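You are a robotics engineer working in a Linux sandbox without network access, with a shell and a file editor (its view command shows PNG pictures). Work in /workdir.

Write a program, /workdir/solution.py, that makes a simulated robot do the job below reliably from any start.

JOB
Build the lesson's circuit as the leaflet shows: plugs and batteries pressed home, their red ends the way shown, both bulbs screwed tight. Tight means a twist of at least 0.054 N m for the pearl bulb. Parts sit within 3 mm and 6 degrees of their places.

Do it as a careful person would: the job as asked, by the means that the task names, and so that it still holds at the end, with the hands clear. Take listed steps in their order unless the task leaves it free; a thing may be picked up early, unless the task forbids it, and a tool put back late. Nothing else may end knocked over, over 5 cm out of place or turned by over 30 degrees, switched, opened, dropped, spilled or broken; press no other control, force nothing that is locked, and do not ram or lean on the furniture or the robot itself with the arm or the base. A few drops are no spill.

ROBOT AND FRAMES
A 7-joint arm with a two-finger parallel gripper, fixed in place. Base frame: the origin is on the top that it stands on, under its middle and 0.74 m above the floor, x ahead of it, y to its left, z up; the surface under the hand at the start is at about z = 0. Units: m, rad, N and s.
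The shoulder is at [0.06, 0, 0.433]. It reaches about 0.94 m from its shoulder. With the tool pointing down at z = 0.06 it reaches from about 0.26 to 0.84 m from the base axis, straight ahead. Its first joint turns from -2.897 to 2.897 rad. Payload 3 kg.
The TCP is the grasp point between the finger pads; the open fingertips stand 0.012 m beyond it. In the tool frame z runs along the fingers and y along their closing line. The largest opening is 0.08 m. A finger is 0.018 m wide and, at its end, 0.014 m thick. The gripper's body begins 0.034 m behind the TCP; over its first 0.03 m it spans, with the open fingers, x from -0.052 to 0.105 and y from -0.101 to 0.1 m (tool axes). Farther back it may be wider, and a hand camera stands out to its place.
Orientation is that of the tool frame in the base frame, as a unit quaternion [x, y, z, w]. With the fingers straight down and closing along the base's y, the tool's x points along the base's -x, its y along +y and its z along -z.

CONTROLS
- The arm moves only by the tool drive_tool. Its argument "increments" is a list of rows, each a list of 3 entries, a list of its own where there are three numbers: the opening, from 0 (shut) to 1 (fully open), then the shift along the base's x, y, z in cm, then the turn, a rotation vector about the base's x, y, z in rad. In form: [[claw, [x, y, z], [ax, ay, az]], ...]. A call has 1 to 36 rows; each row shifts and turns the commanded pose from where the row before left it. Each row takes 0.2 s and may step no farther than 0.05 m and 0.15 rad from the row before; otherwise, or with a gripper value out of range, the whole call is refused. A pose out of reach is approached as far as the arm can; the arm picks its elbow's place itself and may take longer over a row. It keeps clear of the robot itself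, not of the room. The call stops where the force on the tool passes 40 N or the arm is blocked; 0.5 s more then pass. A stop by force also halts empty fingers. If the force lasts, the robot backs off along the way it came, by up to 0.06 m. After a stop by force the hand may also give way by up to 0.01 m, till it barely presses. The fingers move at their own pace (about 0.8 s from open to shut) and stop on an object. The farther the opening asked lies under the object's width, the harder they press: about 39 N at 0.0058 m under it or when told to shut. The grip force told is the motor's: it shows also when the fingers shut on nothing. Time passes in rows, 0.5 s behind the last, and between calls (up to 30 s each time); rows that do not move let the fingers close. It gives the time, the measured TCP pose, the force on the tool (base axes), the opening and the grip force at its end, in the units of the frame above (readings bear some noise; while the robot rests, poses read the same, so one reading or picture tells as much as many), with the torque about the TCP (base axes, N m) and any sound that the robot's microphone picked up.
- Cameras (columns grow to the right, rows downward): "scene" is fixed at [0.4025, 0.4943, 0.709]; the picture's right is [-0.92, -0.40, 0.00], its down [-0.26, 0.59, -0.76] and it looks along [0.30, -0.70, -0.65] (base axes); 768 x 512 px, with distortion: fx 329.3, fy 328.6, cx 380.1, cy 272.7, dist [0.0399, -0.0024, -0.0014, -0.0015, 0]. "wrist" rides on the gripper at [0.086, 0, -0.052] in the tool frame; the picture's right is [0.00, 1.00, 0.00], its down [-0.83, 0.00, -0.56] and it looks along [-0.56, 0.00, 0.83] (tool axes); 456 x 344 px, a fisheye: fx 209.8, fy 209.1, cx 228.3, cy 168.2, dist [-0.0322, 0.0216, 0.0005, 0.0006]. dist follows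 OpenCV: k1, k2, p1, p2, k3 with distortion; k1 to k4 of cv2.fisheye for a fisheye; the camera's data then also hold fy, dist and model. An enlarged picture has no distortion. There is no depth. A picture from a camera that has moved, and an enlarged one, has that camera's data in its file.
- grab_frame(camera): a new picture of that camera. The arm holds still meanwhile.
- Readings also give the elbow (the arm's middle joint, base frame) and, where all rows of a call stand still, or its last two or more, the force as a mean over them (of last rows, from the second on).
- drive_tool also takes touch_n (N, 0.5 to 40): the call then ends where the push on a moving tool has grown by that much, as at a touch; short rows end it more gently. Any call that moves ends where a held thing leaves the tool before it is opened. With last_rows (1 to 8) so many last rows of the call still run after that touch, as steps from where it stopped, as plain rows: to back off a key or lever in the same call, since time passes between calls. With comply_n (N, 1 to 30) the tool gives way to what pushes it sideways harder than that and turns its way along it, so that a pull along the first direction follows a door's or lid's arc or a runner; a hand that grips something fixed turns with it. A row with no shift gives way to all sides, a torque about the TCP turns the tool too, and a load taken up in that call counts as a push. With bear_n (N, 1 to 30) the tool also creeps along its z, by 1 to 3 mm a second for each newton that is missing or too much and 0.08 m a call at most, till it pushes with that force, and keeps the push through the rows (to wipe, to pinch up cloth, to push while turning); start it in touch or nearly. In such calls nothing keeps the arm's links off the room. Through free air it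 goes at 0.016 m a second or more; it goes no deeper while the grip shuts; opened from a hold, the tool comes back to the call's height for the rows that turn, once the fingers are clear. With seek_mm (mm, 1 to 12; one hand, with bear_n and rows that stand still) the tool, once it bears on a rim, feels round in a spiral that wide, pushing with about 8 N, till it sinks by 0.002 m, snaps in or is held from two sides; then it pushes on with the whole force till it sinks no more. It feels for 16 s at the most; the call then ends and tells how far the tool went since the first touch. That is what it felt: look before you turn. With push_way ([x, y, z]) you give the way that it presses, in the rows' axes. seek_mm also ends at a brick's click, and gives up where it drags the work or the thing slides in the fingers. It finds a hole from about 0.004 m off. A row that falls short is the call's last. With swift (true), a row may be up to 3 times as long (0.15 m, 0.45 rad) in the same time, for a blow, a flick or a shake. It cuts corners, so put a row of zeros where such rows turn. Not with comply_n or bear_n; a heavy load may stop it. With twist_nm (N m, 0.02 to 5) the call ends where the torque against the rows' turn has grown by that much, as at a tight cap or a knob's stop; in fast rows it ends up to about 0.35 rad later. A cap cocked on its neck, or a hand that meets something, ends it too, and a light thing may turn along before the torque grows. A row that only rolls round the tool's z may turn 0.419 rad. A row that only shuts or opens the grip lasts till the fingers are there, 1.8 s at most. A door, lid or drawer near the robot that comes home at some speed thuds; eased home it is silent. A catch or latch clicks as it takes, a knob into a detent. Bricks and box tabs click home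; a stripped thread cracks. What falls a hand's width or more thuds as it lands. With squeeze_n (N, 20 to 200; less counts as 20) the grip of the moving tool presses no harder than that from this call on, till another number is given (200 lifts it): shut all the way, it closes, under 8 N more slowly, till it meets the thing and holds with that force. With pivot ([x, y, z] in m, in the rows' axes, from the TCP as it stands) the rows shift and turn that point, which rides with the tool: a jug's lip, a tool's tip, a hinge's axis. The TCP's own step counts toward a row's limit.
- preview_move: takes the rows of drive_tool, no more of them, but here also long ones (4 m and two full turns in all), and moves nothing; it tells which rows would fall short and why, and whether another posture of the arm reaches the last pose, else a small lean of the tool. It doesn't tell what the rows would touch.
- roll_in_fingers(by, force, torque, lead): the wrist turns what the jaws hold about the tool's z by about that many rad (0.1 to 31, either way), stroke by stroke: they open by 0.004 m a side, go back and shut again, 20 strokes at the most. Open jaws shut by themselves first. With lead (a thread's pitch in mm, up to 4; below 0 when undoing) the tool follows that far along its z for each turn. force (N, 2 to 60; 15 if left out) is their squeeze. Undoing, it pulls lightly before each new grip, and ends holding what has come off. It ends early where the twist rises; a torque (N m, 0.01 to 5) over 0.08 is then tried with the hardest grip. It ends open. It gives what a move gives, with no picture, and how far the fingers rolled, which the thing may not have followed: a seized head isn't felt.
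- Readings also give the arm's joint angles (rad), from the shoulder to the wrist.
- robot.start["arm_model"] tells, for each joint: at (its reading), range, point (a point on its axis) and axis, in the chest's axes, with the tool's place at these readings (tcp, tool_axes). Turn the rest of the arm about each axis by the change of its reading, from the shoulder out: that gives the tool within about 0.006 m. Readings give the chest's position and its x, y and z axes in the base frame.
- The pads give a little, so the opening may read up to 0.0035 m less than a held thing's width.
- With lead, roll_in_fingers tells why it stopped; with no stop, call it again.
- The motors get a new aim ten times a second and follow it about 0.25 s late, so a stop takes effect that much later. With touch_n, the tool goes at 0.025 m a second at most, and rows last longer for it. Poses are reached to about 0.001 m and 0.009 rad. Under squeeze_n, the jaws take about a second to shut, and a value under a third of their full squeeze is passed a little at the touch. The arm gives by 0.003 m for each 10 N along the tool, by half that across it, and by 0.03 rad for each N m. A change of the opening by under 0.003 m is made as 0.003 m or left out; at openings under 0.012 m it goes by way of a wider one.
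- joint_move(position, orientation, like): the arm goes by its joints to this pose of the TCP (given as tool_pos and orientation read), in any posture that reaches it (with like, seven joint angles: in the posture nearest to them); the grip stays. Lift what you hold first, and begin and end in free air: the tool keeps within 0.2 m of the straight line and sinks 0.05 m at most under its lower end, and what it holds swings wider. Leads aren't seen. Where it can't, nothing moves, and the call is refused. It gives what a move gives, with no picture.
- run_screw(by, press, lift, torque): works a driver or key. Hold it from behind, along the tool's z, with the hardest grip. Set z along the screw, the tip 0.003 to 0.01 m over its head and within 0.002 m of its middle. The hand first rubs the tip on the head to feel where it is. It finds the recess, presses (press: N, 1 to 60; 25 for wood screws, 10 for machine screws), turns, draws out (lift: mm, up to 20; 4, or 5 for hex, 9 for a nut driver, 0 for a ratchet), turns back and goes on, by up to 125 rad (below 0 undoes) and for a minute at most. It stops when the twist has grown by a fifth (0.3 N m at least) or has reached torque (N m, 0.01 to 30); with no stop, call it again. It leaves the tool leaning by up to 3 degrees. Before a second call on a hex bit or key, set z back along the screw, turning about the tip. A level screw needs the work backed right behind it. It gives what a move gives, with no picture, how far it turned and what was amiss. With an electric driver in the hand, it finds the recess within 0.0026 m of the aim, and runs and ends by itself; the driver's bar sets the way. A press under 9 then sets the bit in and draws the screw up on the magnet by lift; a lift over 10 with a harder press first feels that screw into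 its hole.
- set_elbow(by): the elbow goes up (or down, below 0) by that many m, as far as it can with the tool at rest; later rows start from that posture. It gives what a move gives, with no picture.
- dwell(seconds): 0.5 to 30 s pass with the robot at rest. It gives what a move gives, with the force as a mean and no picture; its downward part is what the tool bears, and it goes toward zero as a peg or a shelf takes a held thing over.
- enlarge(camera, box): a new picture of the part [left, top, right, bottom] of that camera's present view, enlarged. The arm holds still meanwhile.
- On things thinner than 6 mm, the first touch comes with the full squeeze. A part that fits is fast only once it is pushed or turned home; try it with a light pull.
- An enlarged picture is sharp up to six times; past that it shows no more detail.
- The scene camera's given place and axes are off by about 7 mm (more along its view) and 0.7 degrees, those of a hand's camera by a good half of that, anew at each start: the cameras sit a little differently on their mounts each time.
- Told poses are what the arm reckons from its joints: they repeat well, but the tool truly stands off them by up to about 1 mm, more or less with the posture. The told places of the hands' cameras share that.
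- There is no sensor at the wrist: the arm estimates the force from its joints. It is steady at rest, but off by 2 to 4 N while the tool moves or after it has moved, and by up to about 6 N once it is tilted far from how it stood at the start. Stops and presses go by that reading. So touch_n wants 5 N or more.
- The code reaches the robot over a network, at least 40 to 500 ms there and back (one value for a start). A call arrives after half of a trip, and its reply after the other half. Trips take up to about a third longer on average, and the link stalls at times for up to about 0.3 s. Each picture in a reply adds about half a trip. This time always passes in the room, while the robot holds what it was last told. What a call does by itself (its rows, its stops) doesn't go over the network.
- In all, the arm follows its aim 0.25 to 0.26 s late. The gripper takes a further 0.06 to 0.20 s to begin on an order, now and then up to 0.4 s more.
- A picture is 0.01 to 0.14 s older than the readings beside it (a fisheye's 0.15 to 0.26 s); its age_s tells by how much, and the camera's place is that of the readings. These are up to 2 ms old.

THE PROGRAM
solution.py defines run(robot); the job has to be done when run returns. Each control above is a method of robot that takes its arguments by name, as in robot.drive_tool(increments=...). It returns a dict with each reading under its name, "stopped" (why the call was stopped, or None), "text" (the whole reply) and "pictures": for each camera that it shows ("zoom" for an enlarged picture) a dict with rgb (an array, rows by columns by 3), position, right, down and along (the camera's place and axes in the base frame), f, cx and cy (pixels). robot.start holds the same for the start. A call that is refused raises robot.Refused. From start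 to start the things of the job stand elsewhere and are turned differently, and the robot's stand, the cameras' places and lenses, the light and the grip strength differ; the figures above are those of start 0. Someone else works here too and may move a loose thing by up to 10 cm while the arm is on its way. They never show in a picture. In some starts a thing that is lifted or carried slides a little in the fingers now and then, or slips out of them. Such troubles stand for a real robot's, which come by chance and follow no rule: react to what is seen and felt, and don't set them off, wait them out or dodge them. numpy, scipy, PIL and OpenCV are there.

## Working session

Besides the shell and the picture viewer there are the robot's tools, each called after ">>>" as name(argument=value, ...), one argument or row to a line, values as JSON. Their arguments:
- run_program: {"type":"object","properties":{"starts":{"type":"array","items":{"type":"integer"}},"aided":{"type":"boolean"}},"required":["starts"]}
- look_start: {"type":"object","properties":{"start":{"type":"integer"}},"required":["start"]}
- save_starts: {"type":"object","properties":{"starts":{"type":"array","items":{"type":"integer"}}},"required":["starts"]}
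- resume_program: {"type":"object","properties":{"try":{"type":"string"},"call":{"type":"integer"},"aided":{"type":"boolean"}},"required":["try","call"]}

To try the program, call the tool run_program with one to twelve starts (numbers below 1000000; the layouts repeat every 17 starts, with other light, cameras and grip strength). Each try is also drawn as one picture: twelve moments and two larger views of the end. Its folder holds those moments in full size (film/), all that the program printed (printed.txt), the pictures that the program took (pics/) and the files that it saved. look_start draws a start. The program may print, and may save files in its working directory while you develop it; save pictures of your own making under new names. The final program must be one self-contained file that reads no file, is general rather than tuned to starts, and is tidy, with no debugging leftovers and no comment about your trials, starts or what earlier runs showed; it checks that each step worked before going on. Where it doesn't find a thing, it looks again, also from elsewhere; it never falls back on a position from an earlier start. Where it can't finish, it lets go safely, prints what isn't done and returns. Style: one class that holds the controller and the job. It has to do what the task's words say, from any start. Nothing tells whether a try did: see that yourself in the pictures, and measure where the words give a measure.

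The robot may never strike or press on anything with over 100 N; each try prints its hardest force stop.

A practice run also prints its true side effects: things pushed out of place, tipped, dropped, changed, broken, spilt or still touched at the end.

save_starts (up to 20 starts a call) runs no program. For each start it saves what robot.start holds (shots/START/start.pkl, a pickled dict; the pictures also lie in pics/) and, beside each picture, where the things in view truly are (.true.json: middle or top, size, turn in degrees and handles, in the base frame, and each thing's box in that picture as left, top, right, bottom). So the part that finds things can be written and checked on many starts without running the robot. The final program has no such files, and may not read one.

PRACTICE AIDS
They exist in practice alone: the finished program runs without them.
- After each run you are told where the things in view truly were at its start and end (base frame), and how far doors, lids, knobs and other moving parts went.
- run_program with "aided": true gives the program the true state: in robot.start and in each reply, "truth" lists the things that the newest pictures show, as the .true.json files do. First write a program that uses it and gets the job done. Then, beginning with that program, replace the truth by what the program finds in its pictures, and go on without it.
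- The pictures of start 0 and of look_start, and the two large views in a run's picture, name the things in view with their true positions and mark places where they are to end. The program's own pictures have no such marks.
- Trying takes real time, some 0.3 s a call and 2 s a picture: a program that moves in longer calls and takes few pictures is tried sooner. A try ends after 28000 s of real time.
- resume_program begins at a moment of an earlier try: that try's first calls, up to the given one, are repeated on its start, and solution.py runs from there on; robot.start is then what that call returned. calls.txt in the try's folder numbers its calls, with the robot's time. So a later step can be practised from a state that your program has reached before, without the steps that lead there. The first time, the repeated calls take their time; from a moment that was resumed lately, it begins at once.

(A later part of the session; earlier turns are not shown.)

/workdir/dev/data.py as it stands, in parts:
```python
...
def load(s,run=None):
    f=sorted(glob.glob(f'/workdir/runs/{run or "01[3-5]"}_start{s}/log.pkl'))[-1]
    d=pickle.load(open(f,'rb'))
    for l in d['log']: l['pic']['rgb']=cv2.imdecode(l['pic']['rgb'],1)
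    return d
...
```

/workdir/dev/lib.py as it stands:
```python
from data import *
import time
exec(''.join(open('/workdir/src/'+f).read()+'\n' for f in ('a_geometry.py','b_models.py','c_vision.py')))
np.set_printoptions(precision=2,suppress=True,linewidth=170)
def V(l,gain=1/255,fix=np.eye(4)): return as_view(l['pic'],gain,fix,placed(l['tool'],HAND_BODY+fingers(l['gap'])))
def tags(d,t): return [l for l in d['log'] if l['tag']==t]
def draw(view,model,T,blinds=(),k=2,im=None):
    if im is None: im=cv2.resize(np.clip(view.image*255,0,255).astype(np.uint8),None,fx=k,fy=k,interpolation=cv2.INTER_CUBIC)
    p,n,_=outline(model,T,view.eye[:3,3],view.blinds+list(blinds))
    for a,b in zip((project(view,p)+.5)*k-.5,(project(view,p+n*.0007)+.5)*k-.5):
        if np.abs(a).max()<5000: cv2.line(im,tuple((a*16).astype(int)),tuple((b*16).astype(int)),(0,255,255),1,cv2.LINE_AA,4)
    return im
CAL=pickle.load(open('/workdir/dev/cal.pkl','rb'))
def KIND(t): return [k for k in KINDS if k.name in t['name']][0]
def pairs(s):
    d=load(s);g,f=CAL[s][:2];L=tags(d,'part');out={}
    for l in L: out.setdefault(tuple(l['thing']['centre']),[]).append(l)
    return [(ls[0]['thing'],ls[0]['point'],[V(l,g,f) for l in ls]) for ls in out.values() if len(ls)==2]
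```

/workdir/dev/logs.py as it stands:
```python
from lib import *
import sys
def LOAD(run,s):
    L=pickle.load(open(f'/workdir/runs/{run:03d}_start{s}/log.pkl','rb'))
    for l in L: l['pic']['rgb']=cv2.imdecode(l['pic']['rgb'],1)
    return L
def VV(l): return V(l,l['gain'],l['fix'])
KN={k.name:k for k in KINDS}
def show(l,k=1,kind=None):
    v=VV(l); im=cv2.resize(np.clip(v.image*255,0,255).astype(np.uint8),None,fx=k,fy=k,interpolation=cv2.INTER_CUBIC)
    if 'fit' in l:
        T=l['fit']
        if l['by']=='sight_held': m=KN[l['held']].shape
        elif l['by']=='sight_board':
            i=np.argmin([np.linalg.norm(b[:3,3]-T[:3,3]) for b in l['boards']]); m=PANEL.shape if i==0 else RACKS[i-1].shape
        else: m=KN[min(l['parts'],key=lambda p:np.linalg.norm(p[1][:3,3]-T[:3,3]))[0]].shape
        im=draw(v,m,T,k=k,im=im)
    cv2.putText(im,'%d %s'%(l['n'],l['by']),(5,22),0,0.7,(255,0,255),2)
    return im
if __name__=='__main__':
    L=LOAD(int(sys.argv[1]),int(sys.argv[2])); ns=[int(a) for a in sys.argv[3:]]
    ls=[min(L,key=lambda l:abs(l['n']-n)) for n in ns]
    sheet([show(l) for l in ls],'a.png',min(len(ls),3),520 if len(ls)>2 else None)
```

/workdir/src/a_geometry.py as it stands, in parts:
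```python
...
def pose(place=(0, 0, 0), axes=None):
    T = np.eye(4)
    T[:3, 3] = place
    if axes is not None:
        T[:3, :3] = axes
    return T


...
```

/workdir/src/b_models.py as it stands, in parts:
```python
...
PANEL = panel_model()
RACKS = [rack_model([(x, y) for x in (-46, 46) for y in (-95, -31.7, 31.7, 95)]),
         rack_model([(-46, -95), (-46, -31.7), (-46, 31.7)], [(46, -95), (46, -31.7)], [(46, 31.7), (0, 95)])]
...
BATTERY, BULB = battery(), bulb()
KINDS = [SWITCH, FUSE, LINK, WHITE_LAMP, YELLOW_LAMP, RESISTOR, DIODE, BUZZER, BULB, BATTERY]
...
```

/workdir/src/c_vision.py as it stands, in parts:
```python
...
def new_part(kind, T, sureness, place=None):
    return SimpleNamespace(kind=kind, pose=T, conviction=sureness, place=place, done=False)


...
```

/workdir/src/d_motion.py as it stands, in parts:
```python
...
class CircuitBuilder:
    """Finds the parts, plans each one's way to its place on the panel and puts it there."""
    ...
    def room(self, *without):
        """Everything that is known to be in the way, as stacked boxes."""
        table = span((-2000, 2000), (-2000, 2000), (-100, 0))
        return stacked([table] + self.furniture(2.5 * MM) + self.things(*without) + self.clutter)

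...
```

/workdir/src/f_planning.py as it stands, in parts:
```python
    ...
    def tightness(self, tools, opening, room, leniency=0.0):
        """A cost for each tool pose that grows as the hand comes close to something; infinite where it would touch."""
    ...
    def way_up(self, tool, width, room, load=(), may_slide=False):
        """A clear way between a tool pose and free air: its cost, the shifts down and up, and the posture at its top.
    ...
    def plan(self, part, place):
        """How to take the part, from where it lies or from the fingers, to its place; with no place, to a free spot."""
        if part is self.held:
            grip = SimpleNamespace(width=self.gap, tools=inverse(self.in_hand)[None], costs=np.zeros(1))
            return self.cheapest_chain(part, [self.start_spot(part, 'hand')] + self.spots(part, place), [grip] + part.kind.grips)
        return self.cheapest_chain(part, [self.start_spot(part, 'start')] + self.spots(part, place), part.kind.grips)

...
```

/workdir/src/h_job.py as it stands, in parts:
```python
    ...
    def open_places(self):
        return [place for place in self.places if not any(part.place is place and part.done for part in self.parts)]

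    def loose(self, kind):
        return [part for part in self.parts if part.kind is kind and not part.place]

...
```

View /workdir/pics/a.png

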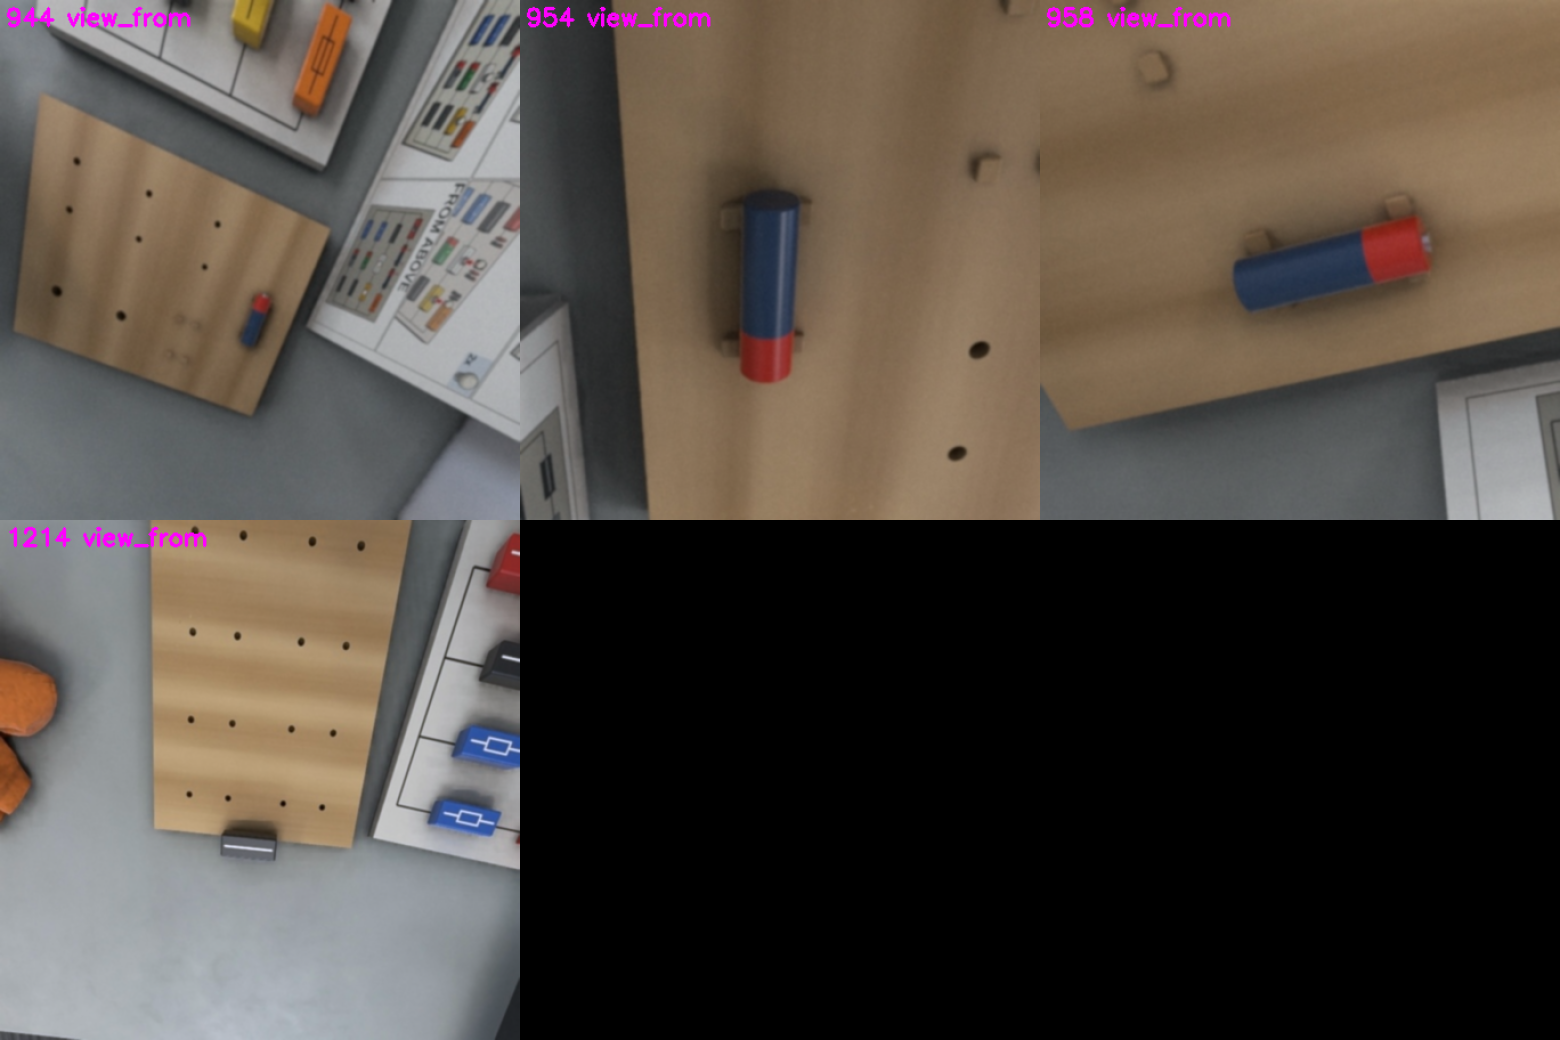

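```bash
cd /workdir && sed -n 392,420p runs/017_start3/trace.txt | cut -c1-180; grep -n "'link'" runs/017_start3/trace.txt | cut -c1-200; cd dev; cat > state.py <<'E'
import sys,pickle,time,os
from types import SimpleNamespace
src=''.join(open('/workdir/src/'+f).read()+'\n' for f in sorted(os.listdir('/workdir/src')) if f.endswith('.py'))
exec(src)
np.set_printoptions(precision=2,suppress=True,linewidth=170)
KN={k.name:k for k in KINDS}
def state(run,s,n):
    L=pickle.load(open(f'/workdir/runs/{run:03d}_start{s}/log.pkl','rb'))
    l=min(L,key=lambda l:abs(l['n']-n))
    b=CircuitBuilder(SimpleNamespace(start=pickle.load(open(f'/workdir/shots/{s%17}/start.pkl','rb'))))
    b.boards=[SimpleNamespace(kind=k,pose=o) for k,o in zip([PANEL]+RACKS,l['boards'])];b.panel=b.boards[0];b.leaflet=l['leaflet']
    b.clutter=l.get('clutter',[])
    for name,T in l['parts']:
        p=new_part(KN[name],T,5)
        for pl in b.places:
            if pl.kind is p.kind and np.linalg.norm((b.panel.pose@pl.pose)[:3,3]-T[:3,3])<.012: p.place=pl;p.done=True
        b.parts.append(p)
    return b
def tilt(l): 
    T=l.tool; return '%s%d'%('^' if T[2,0]>0 else 'v',np.degrees(np.arccos(min(1,-T[2,2]))))
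def say(plan):
    if not plan: return 'None'
    cost,ch=plan
    return f"{cost:.1f} "+' '.join((f'w{l.width*1000:.0f}' if i%2==0 else l.spot.role[:2])+tilt(l) for i,l in enumerate(ch))
def plans(b,name):
    for pl in b.open_places():
        if pl.kind.name==name:
            for p in b.loose(pl.kind): print(name,p.pose[:3,3]*1000,'->',(b.panel.pose@pl.pose)[:2,3]*1000,say(b.plan(p,pl)),'| free:',say(b.plan(p,None)))
E
cat > t36.py <<'E'
from state import *
b=state(17,8,932); b.parts.append(new_part(BATTERY,b.panel.pose@b.places[-2].pose,5,b.places[-2])); b.parts[-1].done=True
plans(b,'battery')
p=b.loose(BATTERY)[0]; room=b.room(p)
for fam in BATTERY.grips:
    tools=np.array([p.pose@a@t for a in BATTERY.alike for t in fam.tools]); tl=np.degrees(np.arccos(-tools[:,2,2])); tools=tools[tl<62]; tl=tl[tl<62]
    c=b.tightness(tools,.021,room)
    for k in np.argsort(c+tl/100)[:6]: print(round(tl[k]),tools[k,:3,0],c[k],b.way_up(tools[k],.014,room).cost)
b=state(17,3,1204); plans(b,'link')
E
python t36.py
```

```text
[1421 2346s] inspect [-354. -438.] [] lead 0.69
[1427 2357s] inspect [-312. -482.] [] lead 0.61
[1434 2371s] inspect [-406. -456.] [] lead 0.54
[1441 2385s] inspect [-354. -466.] [] lead 0.52
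[1447 2396s] inspect [-264. -434.] [] lead 0.51
[1453 2408s] inspect [-296. -454.] [] lead 0.50
[1460 2421s] inspect [-380. -476.] [] lead 0.50
[1467 2436s] inspect [-292. -140.] [('link', [183.1, 491.6, 30.3], [0.0, -0.19, 0.98], 6.5)] lead 0.47
[1467 2436s] PICK link w54 ^0 at [182.9 491.6  43.3] arm 0.0 
[1471 2446s]    confirm agree 0.67 n 127 moved [-0.4 -0.2  0.   0.   1.5 -0.7]
[1473 2450s]    lower left -0.3 F [-1.1  1.2  2.1]
[1477 2455s]    held agree 0.79 gap 53.1 change [-0.8  0.6 -0.1 -0.3  3.  -1.2]
[1477 2455s] PUT entry v10 at [210.2 120.9  55.4] arm 2.0
[1479 2458s]    refused joint_move was refused: it found no way there; nothing moved
[1485 2466s]    held agree 0.81 gap 53.1 change [-0.2  0.1  0.3 -0.4 -5.8  0. ]
[1486 2466s]    board agree 0.90 n 159 moved [-0.3 -0.4 -0.2  0.5 -0.2 -0.6]
[1488 2469s]       drive_tool z 62.8 F [-2.1  1.1  2.3] gap 53.1 stopped in row 3: the force on the tool changed by as much a  
[1488 2469s]    lower left 7.4 F [-2.1  1.1  2.3]
[1492 2472s]    held agree 0.81 gap 53.1 change [ 0.4 -0.3 -0.4 -2.   1.7 -0.3]
[1493 2472s]    board agree 0.88 n 157 moved [-0.1  0.  -0.1  0.1  0.1 -0.9]
[1496 2476s]       drive_tool z 57.1 F [-2.2  0.6  1.5] gap 53.1 stopped in row 3: the force on the tool changed by as much a  
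[1496 2476s]    lower left 1.8 F [-2.2  0.6  1.5]
[1498 2479s] PRESS link
[1502 2483s]    confirm agree 0.87 n 127 moved [-0.1  0.2 -0.7  1.1  3.1  5.3]
[1506 2490s]       drive_tool z 65.1 F [-0.9 -1.3  3.5] gap 24.3 stopped in row 2: the force on the tool passed its limit at   
[1507 2491s]    push False above home 6.6
Trying again: the link did not snap in.
[1512 2498s] !! truth link plug [0.206, 0.122, 0.034] tilt 0 yaw 84.0
[1512 2498s]    refind False agree 0.52
5:[71 115s] inspect [-376.  194.] [('link', [539.4, 554.2, 10.8], [0.0, -1.0, -0.0], 7.6)] lead 1.48
9:[95 164s] inspect [-400. -136.] [('link', [190.4, 626.9, 10.9], [-0.0, -1.0, -0.0], 5.5)] lead 1.44
30:[248 481s] inspect [-258. -150.] [('link', [186.3, 484.9, 19.4], [-0.06, -0.12, 0.99], 1.6)] lead 0.63
81:[419 783s] inspect [-345.5  -74.3] [('link', [266.1, 548.0, 32.7], [-0.0, 1.0, 0.0], 5.0)] lead 0.00
296:[1048 1698s] inspect [-196.  -209.6] [('link', [115.2, 415.8, 10.6], [-0.0, -1.0, -0.0], 6.6)] lead 0.00
375:[1308 2133s] inspect [-274. -146.] [('link', [175.5, 483.7, 9.9], [0.0, -0.0, 1.0], 1.8)] lead 1.37
399:[1467 2436s] inspect [-292. -140.] [('link', [183.1, 491.6, 30.3], [0.0, -0.19, 0.98], 6.5)] lead 0.47
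battery [ 298.55 -285.65   29.22] -> [470.91 -79.54] None | free: None
11 [0.71 0.71 0.  ] inf 0.6934940654061069
11 [0.71 0.71 0.  ] inf 0.6901326851171636
11 [-0.71 -0.71 -0.  ] inf 0.7793314600482485
11 [-0.71 -0.71 -0.  ] inf 0.77432279685461
15 [0.71 0.71 0.  ] inf 0.8092223235740017
15 [0.71 0.71 0.  ] inf 0.807303193519382
32 [ 0.68  0.55 -0.49] inf 0.6409267416782246
32 [-0.68 -0.55  0.49] inf 0.6101232642753112
23 [ 0.71  0.62 -0.34] inf 0.587987835429834
23 [-0.71 -0.62  0.34] inf 0.6510233954589606
15 [ 0.72  0.68 -0.17] inf 0.74372479784283
15 [-0.72 -0.68  0.17] inf 0.6746778940409476
link [186.32 484.94  19.41] -> [207.63 120.71] None | free: None
```

```bash
cd /workdir && cat > dev/t37.py <<'E'
import re,sys
run=sys.argv[1]
for s in map(int,sys.argv[2:]) if sys.argv[2:] else range(17):
    try: L=open(f'/workdir/runs/{run}_start{s}/trace.txt').read().split('\n')
    except: continue
    out=[];cur=None;n=0
    for l in L:
        if ' PICK ' in l: name=l.split('PICK ')[1].split(' w')[0][:4]+'/'+l.split(' w')[-1][:2]; cur=None
        if ' PUT ' in l and 'patch' not in l: cur=[name+':'+''.join(l.split('PUT ')[1].split()[:2]),[]]; out.append(cur); n+=1
        elif ' PUT ' in l or 'PRESS' in l or 'SCREW' in l: cur=None
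        if cur and 'lower left' in l: cur[1].append(l.split('left ')[1].split()[0])
    print(s,n,' '.join(f"{a}[{' '.join(b)}]" for a,b in out if len(b)!=1))
E
python dev/t37.py 017
```

```text
0 15 link/54:homev0[6.4 7.2 7.6 2.9] resi/54:entryv45[8.3 8.5 8.6 8.1 7.8 7.5 7.3 2.0] link/54:entry^44[5.7 6.1 4.7 6.0 6.0 6.0 5.0 5.9 1.3] bulb/17:entryv39[2.4 -0.2] batt/14:homev4[7.5 1.8]
1 17 link/54:homev0[7.1 3.0] link/54:entry^45[6.0 6.2 6.3 5.2 6.0 5.5 6.0 2.5]
2 4 
3 18 link/54:entry^49[6.0 2.5] yell/54:home^0[6.5 2.5] link/54:homev0[5.9 3.1] link/54:entryv10[7.4 1.8]
4 19 push/22:home^0[7.1 2.9] link/54:entry^44[5.5 1.3] bulb/17:entry^60[1.6 2.0 2.2 2.2 4.0 2.3 2.3 2.4 5.4 5.6 2.8 2.8 6.4 6.6 6.1 6.1 6.3 6.2] bulb/17:entry^60[2.0 3.3 6.1 6.2 3.3 3.2 3.0 2.8 7.2 7.2 7.0 7.1 3.2 3.3 3.2 3.1 7.3 7.3] bulb/17:entryv39[4.9 4.6 4.7 4.8 4.7 4.5 0.6] batt/14:homev1[7.3 2.0]
5 18 resi/54:entryv44[8.7 7.9 6.5 7.6 7.3 7.2 3.1] diod/54:homev0[5.8 5.7 7.3 2.6] resi/54:homev4[7.6 5.9 4.8 7.6 7.4 7.3 2.5] buzz/54:home^4[4.1 5.9 7.1 5.7 2.3] link/54:entry^47[4.9 4.8 4.5 4.8 4.7 4.5 4.5 1.3]
6 17 link/54:homev0[5.8 2.1] resi/54:entryv44[5.8 8.4 8.1 8.1 8.0 7.8 7.8 8.4 8.9 8.4 8.3 8.3 8.2 8.1 8.0 7.9 7.7 7.7] resi/54:entryv44[8.1 8.3 8.4 8.0 8.1 8.1 7.9 8.4 8.4 8.4 8.5 8.4 8.2 8.1 8.3 8.2 7.6 8.0] link/54:entry^47[5.1 2.7]
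7 18 yell/54:home^0[4.0 1.9] batt/14:homev4[7.6 7.5 3.0]
8 17 link/54:homev0[5.6 6.0 7.0 2.6] yell/54:homev9[5.9 2.4] bulb/17:entry^59[2.0 2.4 2.1 5.0 2.2 1.9 1.7 1.5] batt/14:homev4[5.8 5.5 5.4 5.1 4.5 4.8 3.9]
9 5 fuse/54:entryv0[6.1 2.8]
10 39 resi/54:home^0[7.4 2.8] link/54:homev0[5.8 0.8] resi/54:home^9[8.0 7.7 8.0 7.8 7.2 2.0] buzz/54:entry^35[6.3 2.9] link/54:entry^47[] link/54:entry^47[] link/54:entry^51[] link/54:entry^51[] link/54:entry^49[] link/54:entry^49[] link/54:entry^50[] link/54:entry^50[] link/54:entry^50[] link/54:entry^50[] link/54:entry^48[] link/54:entry^48[] link/54:entry^51[] link/54:entry^51[] link/54:entry^50[] link/54:entry^50[] link/54:entry^49[] link/54:entry^49[] link/54:entry^50[] link/54:entry^50[] link/54:entry^49[] link/54:entry^49[] link/54:entry^50[] link/54:entry^50[] link/54:entry^50[]
11 18 diod/54:homev0[4.1 3.1] link/54:homev5[6.0 7.6 1.8]
```

```bash
cd /workdir && grep -n -B75 -m1 "resistor does not go" runs/017_start6/trace.txt | grep -v "lower left\|drive_tool" | cut -c1-180; grep -n -A70 -m1 "resistor does not go" runs/017_start6/trace.txt | grep -v "lower left\|drive_tool" | cut -c1-180; cat dev/t21.py
```

```text
132-[438 686s]    held agree 0.69 gap 53.3 change [ -0.7   0.1  -0.4   1.  -15.4  -1.8]
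133-[439 686s]    board agree 0.55 n 331 moved [-0.1 -0.1  0.2  0.3 -0.5  3.5]
135-[443 692s] PICK link w54 ^0 at [340.2  47.8  41.5] arm 0.9 
136-[449 704s]    confirm agree 0.77 n 127 moved [ 0.7  0.5 -0.1 -0.   1.8 -7.5]
138-[455 712s]    held agree 0.92 gap 53.3 change [-1.   0.3  0.5 -3.4 13.6 -0.2]
139-[455 712s] PUT home v0 at [251.1 210.9  46.3] arm 1.0
140-[462 723s]    held agree 0.89 gap 53.3 change [-0.9 -0.6  0.3  5.2 -4.5  3.8]
141-[463 723s]    board agree 0.90 n 148 moved [ 0.5 -0.5 -0.3  0.2 -0.3 -1.3]
145-[469 729s]    push True above home -0.3
146-[471 733s] PICK resistor w54 v5 at [441.6 692.3  41.6] arm 0.6 
147-[476 739s]    confirm agree 0.04 n 174 moved [ 0.2 -0.   0.  -0.1 -0.1  6.8]
148-Trying again: the resistor is not where it was.
149-[480 745s] chart [-386.2  183.6]
150-[486 752s] inspect [-432.2  209.6] [('resistor', [464.3, 743.8, 10.1], [0.0, 0.0, -1.0], 4.3)] lead 1.43
151-[486 752s] PICK resistor w54 ^30 at [460.9 738.3  21.4] arm 1.4 
152-[490 766s]    confirm agree 0.73 n 96 moved [ 0.   0.3  0.   2.  -1.   1. ]
154-[497 775s]    held agree 0.75 gap 53.3 change [-0.2 -0.5 -0.1  0.4  6.3 -0.5]
155-[497 775s] PUT patch v39 at [228.7 544.4  46.4] arm 0.8
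158-[508 794s] !! truth resistor plug [0.224, 0.547, 0.033] tilt 90 yaw 45.0
159-[511 798s] inspect [-240.4  -30. ] [('resistor', [228.9, 543.1, 32.9], [0.0, 1.0, 0.0], 6.7)] lead 0.00
160-[511 798s] PICK resistor w54 ^44 at [233.7 538.4  39.6] arm 0.4 
161-[516 812s]    confirm agree 0.70 n 109 moved [-0.3 -0.2 -0.   0.1  0.6 -1.8]
163-[522 820s]    held agree 0.85 gap 54.0 change [-0.1  0.4 -0.  -0.8 -3.1  0.1]
164-[522 820s] PUT entry v44 at [178.  382.7  49.6] arm 1.3
165-[530 833s]    held agree 0.75 gap 54.0 change [-0.3  0.1 -1.   1.5  0.  -0.1]
166-[531 833s]    board agree 0.63 n 189 moved [ 0.2  0.6  0.2  1.2 -0.4 -0.3]
169-[537 838s]    held agree 0.74 gap 54.0 change [ 0.2  0.2 -0.3  1.2  1.1  0.6]
170-[538 838s]    board agree 0.53 n 184 moved [ 1.6  1.7 -0.1 -0.4 -0.  -2.7]
183-[559 856s]    held agree 0.75 gap 54.0 change [-0.6 -0.3 -0.1 -0.8  0.3  1.2]
184-[560 856s]    board agree 0.56 n 191 moved [ 1.2  1.2 -0.2 -0.6 -0.3  0.3]
207:Trying again: the resistor does not go into its holes.
207:Trying again: the resistor does not go into its holes.
208-[594 886s] PUT entry v44 at [181.6 386.5  48.1] arm 0.8
209-[599 891s]    held agree 0.74 gap 54.0 change [-0.3  0.5 -0.5 -2.   0.4  1.1]
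210-[600 891s]    board agree 0.56 n 191 moved [-0.3 -0.1 -0.3 -0.6 -0.4 -0.8]
213-[606 896s]    held agree 0.75 gap 54.0 change [ 0.  -0.1 -0.2  1.  -2.4 -0.1]
214-[607 896s]    board agree 0.57 n 188 moved [-0.1 -0.1 -0.3 -0.5 -0.4 -0.6]
227-[628 914s]    held agree 0.76 gap 54.0 change [-0.4 -0.3 -0.3 -0.2 -1.9 -0.1]
228-[629 914s]    board agree 0.56 n 185 moved [ 0.3  0.2 -0.3 -0.5 -0.3 -0.5]
251-Trying again: the resistor does not go into its holes.
252-[663 944s] PUT patch ^25 at [224.2 542.5  43.8] arm 0.3
254-[676 966s] !! truth resistor plug [0.224, 0.539, 0.033] tilt 90 yaw -180.0
255-[680 971s] inspect [-239.8  -45.2] [('resistor', [223.7, 547.9, 32.8], [0.0, -1.0, 0.0], 6.7)] lead 0.00
256-[680 971s] PICK resistor w54 v29 at [223.7 552.6  41. ] arm 0.5 
257-[687 988s]    confirm agree 0.92 n 178 moved [ 0.1 -1.3 -0.   1.7 -1.7 -0.3]
259-[693 996s]    held agree 0.90 gap 54.0 change [-0.1 -0.5 -0.8 -1.1 11.5 -1.3]
260-[693 996s] PUT entry ^59 at [180.6 386.5  47.7] arm 0.7
261-[699 1006s]    held agree 0.91 gap 54.0 change [ -1.   -0.2   0.1  -1.3 -25.    0.5]
262-[700 1006s]    board agree 0.98 n 74 moved [-2.4 -2.5 -0.1 -0.  -0.1  6.8]
265-[704 1011s] PRESS resistor
266-[709 1018s]    confirm agree 0.89 n 172 moved [-1.6 -0.3  2.   0.1 -5.6 -1. ]
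268-[713 1025s]    push True above home 0.3
269-[714 1027s] PICK buzzer w20 v0 at [ 269.1 -148.4   27.5] arm 1.2 
270-[719 1036s]    confirm agree 0.78 n 156 moved [ 0.4 -0.4  0.1 -0.5 -3.   1.9]
272-[725 1044s]    held agree 0.72 gap 19.1 change [  0.5   0.2  -0.5   3.6 -10.6   4.9]
273-[725 1044s] PUT patch ^0 at [234.3 558.5  51. ] arm 0.3
275-[735 1063s] !! truth buzzer plug [0.237, 0.539, 0.033] tilt 90 yaw -90.0
276-[739 1068s] inspect [-240.3  -30.8] [('buzzer', [233.2, 540.1, 32.9], [-0.0, 1.0, -0.0], 5.7)] lead 0.00
277-[739 1068s] PICK buzzer w54 ^50 at [223.3 540.1  41.2] arm 0.2 
from logs import *
def centre(kind,T):
    p=np.vstack([s.points for s in kind.shape.solids]); return apply(T,(p.min(0)+p.max(0))/2)
for s in map(int,sys.argv[2:]):
    L=LOAD(int(sys.argv[1]),s); H=[];P=[];B=[]
    for k,l in enumerate(L):
        if l['by']=='sight_held' and l['held'] not in('bulb',):
            kind=KN[l['held']]; c=centre(kind,l['fit']); c0=centre(kind,l['tool']@l['in_hand'])
            t=min(l['truth'],key=lambda t:np.linalg.norm(t['centre']-c)); R=l['tool'][:3,:3]
            e=(c-t['centre'])*1000; first=L[k-1]['by']=='confirm'
            H.append(e@R)
            if first: P.append((c0-t['centre'])*1000@R)
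            if L[k+1]['by']=='sight_board':
                b=L[k+1]; tb=min(b['truth'],key=lambda t:np.linalg.norm(t['centre'][:2]-b['fit'][:2,3]))
                eb=np.r_[(b['fit'][:2,3]-tb['centre'][:2])*1000,b['fit'][2,3]*1000]
                print(l['n'],l['held'].ljust(12),'held err tool',e@R,'board err tool',eb@R,'diff base',(e-eb),'tool',(e-eb)@R); B.append(eb@R)
    print('held mean',np.mean(H,0),'sd',np.std(H,0),' prior',np.mean(P,0),np.std(P,0),' board',np.mean(B,0),np.std(B,0), 'fix',difference(L[-1]['fix'],np.eye(4))*1000)
```

```bash
cd /workdir/dev && python logs.py 17 6 531 538 560 439 700 530; python - <<'E'
import pickle
L=pickle.load(open('/workdir/runs/017_start6/log.pkl','rb'))
print([(l['n'],t['centre'],t['yaw']) for l in L for t in l['truth'] if 'panel' in t['name'] and l['n'] in (463,531,560,700,709)])
E
```

```text
[(463, [0.275, 0.299, 0.021], -87.0), (531, [0.275, 0.299, 0.021], -87.0), (560, [0.275, 0.299, 0.021], -87.0), (700, [0.275, 0.299, 0.021], -87.0), (709, [0.275, 0.299, 0.021], -87.0)]
```

View /workdir/pics/a.png

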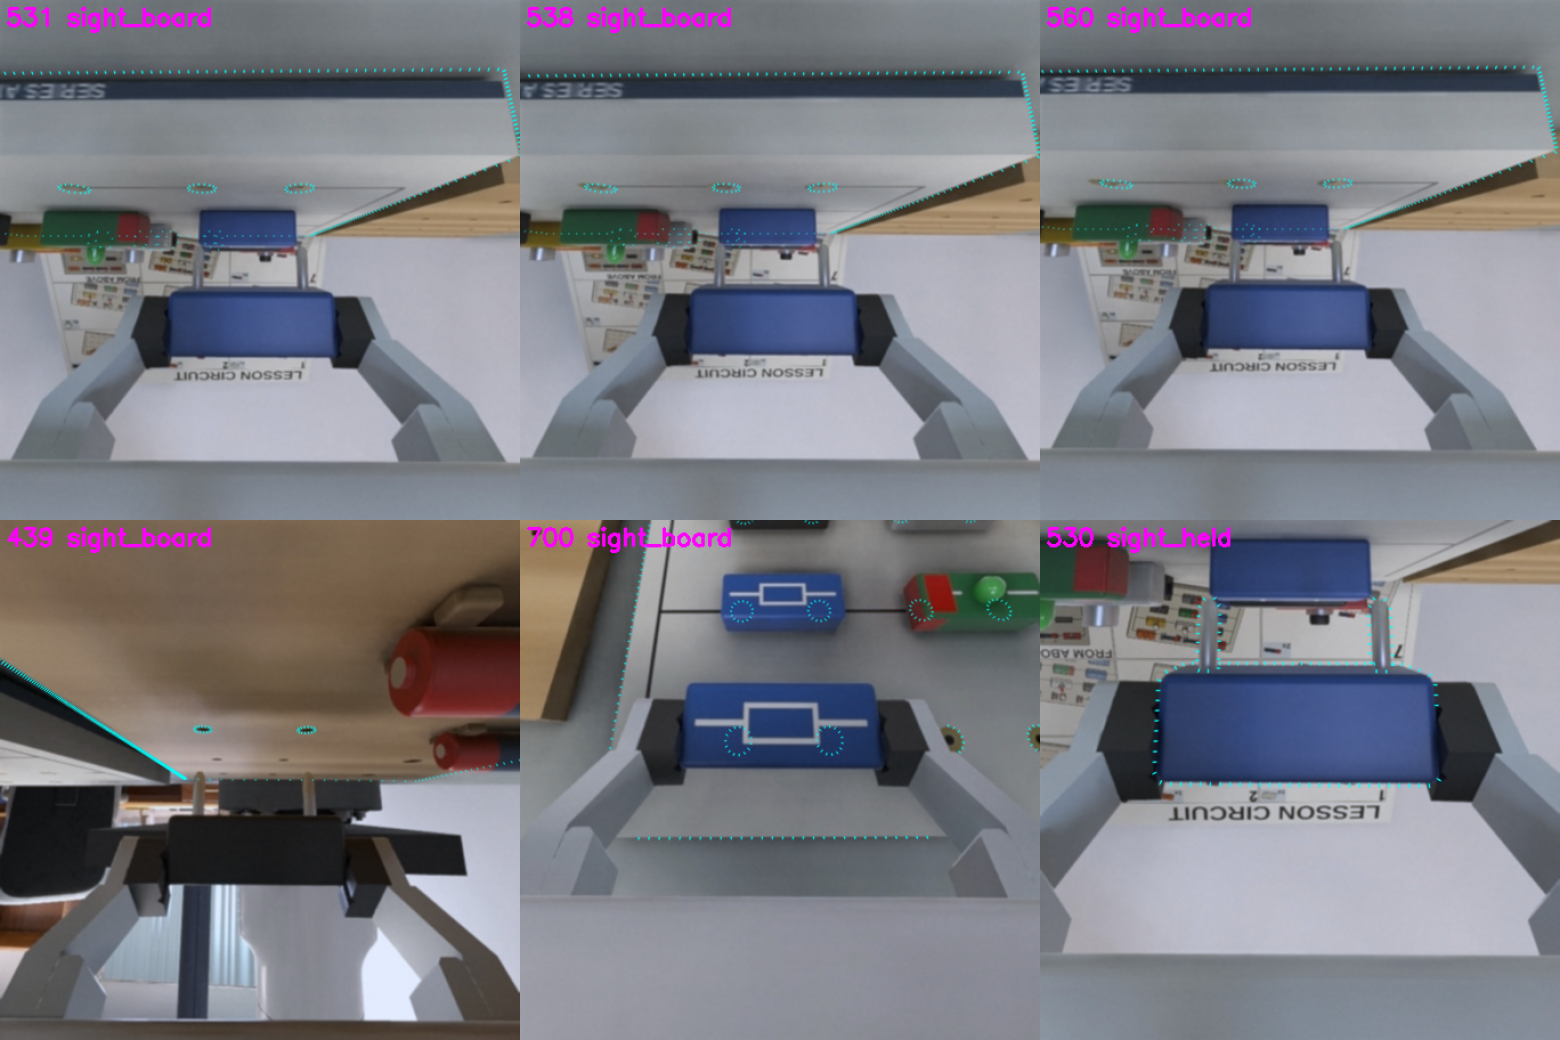

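```bash
cd /workdir && grep -c "refind True" runs/01[5-7]_start*/trace.txt | grep -v ":0"; grep "truth.*\(board\|panel\|leaflet\)" runs/01[5-7]_start*/trace.txt | head; sed -n 184,188p runs/017_start6/trace.txt | cut -c1-150; cat > stage/exp_seek.py <<'E'
import numpy as np
from scipy.spatial.transform import Rotation
np.set_printoptions(precision=2, suppress=True, linewidth=200)
def run(robot):
    r0=robot.start
    p0=np.array(r0['tool_pos']); R0=Rotation.from_quat(r0['orientation'])
    def rep(tag,r):
        print(tag,(np.array(r['tool_pos'])-p0)*1000,'rot',(Rotation.from_quat(r['orientation'])*R0.inv()).as_rotvec()*1000,'F',np.array(r['force']),'gap %.1f'%(r['finger_gap']*1000),r['clock'],str(r['stopped']),r.get('heard'))
        return r
    def truth():
        r=robot.grab_frame(camera='wrist')
        print([(t['name'],t['centre'],t['tilt'],t['yaw']) for t in r.get('truth',[]) if 'resis' in t['name']])
    truth()
    r=rep('seek',robot.drive_tool(increments=[[0,[0,0,0],[0,0,0]]]*36,bear_n=8,seek_mm=5,push_way=[0,0,-1]))
    print(r['text'][:700]); print(list(r))
    truth()
E
cp stage/exp_seek.py solution.py
```

```text
[560 856s]    board agree 0.56 n 191 moved [ 1.2  1.2 -0.2 -0.6 -0.3  0.3]
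[562 859s]       drive_tool z 56.1 F [-2.2  2.4 -0.5] gap 54.0 stopped in row 3: the force on the tool changed by as much a  
[562 859s]    lower left 8.4 F [-2.2  2.4 -0.5]
[565 861s]       drive_tool z 56.6 F [-2.   1.2 -1.3] gap 54.0 stopped in row 2: the force on the tool changed by as much a  
[565 861s]    lower left 8.9 F [-2.   1.2 -1.3]
```

>>> resume_program(
  try="017_start6",
  call=562,
  aided=true,
)

```text
start 6: the program ran to its end; ended at 867 s after 3 calls; force stops 0; side effects: cb resistor0 is still touched; picture: runs/022_start6/film.png
truly, at the start (base frame, m): circuit panel middle [0.275, 0.298, 0.021], turned -87.0 degrees; push switch plug middle [0.35, 0.544, 0.029], turned -90.0 degrees; fuse plug middle [0.267, 0.732, 0.011], turned -95.0 degrees; link plug middle [0.223, 0.544, 0.025], turned -90.0 degrees; white lamp plug middle [0.34, 0.047, 0.03], turned -94.0 degrees; yellow lamp plug middle [0.214, 0.056, 0.03], turned -94.0 degrees; resistor plug middle [0.441, 0.691, 0.024], turned -6.0 degrees; diode plug middle [0.286, 0.544, 0.03], turned -90.0 degrees; link plug middle [0.358, 0.741, 0.011], turned 65.0 degrees; resistor plug middle [0.413, 0.544, 0.025], turned -90.0 degrees; buzzer plug middle [0.268, -0.128, 0.011], turned 84.0 degrees; link plug middle [0.183, 0.735, 0.011], turned 1.0 degrees; pearl bulb middle [0.298, -0.111, 0.007], turned -126.0 degrees; battery middle [0.334, -0.045, 0.029], turned -94.0 degrees; battery middle [0.4, -0.003, 0.029], turned -94.0 degrees; circuit leaflet middle [0.574, 0.31, 0.133], turned -90.0 degrees
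truly, at the end (base frame, m): circuit panel middle [0.275, 0.299, 0.021], turned -87.0 degrees; push switch plug middle [0.357, 0.411, 0.033], turned -87.0 degrees; fuse plug middle [0.367, 0.195, 0.03], turned -87.0 degrees; link plug middle [0.3, 0.388, 0.029], turned 93.0 degrees; white lamp plug middle [0.304, 0.3, 0.034], turned -87.0 degrees; yellow lamp plug middle [0.308, 0.212, 0.034], turned -87.0 degrees; resistor plug middle [0.184, 0.382, 0.034], turned 93.0 degrees; diode plug middle [0.246, 0.297, 0.034], turned -87.0 degrees; link plug middle [0.358, 0.741, 0.011], turned 65.0 degrees; resistor plug middle [0.242, 0.385, 0.029], turned 93.0 degrees; buzzer plug middle [0.268, -0.128, 0.011], turned 84.0 degrees; link plug middle [0.25, 0.209, 0.029], turned 93.0 degrees; battery middle [0.334, -0.045, 0.029], turned -94.0 degrees; battery middle [0.4, -0.003, 0.029], turned -94.0 degrees; plug board middle [0.318, 0.59, 0.011], turned -90.0 degrees; circuit leaflet middle [0.574, 0.31, 0.133], turned -90.0 degrees
[('resistor plug', [0.187, 0.386, 0.044], 0, 92.0), ('resistor plug', [0.242, 0.385, 0.029], 0, 93.0)]
seek [-3.5 -4.4 -9.8] rot [ 0.73 -4.45  8.93] F [-0.9  1.4  0.8] gap 54.0 867.2 stopped in row 36: it sank and bears again, or is held from two sides; the commanded pose is now the measured one None
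clock: 867.2
tool_pos: [0.1785, 0.3823, 0.0463]
orientation: [-0.02, 0.923, 0.009, 0.383]
force: [-0.9, 1.4, 0.8]
mean force: [-1.44, 1.28, 5.62]
ft_torque: [0.01, -0.25, 0.04]
finger_gap: 0.054
finger_force: 32.7
joint angles: [0.927, 0.756, 0.503, 2.414, -1.796, 1.103, -3.292]
elbow: [0.1899, 0.2389, 0.6129]
joints allow a turn about the tool's z of: [5.76, -0.349]
the tool went since the first touch: [-0.0034, -0.0041, -0.01]
chest position: [-0.0, -0.0002, 0.4332]
chest axes: [[1.0, 0.0, 0.0], [0.0, 1.0, 0.0], [0.0, 0.0, 1.0]]
stopped in row 36: it sank and bears again, or is held from two sides; the commanded pose is now the measured one
['stopped', 'text', 'clock', 'tool_pos', 'orientation', 'force', 'mean force', 'ft_torque', 'finger_gap', 'finger_force', 'joint angles', 'elbow', "joints allow a turn about the tool's z of", 'the tool went since the first touch', 'chest position', 'chest axes', 'stopped in row 36', 'truth', 'pictures']
[('resistor plug', [0.184, 0.382, 0.034], 1, 93.0), ('resistor plug', [0.242, 0.385, 0.029], 0, 93.0)]
```

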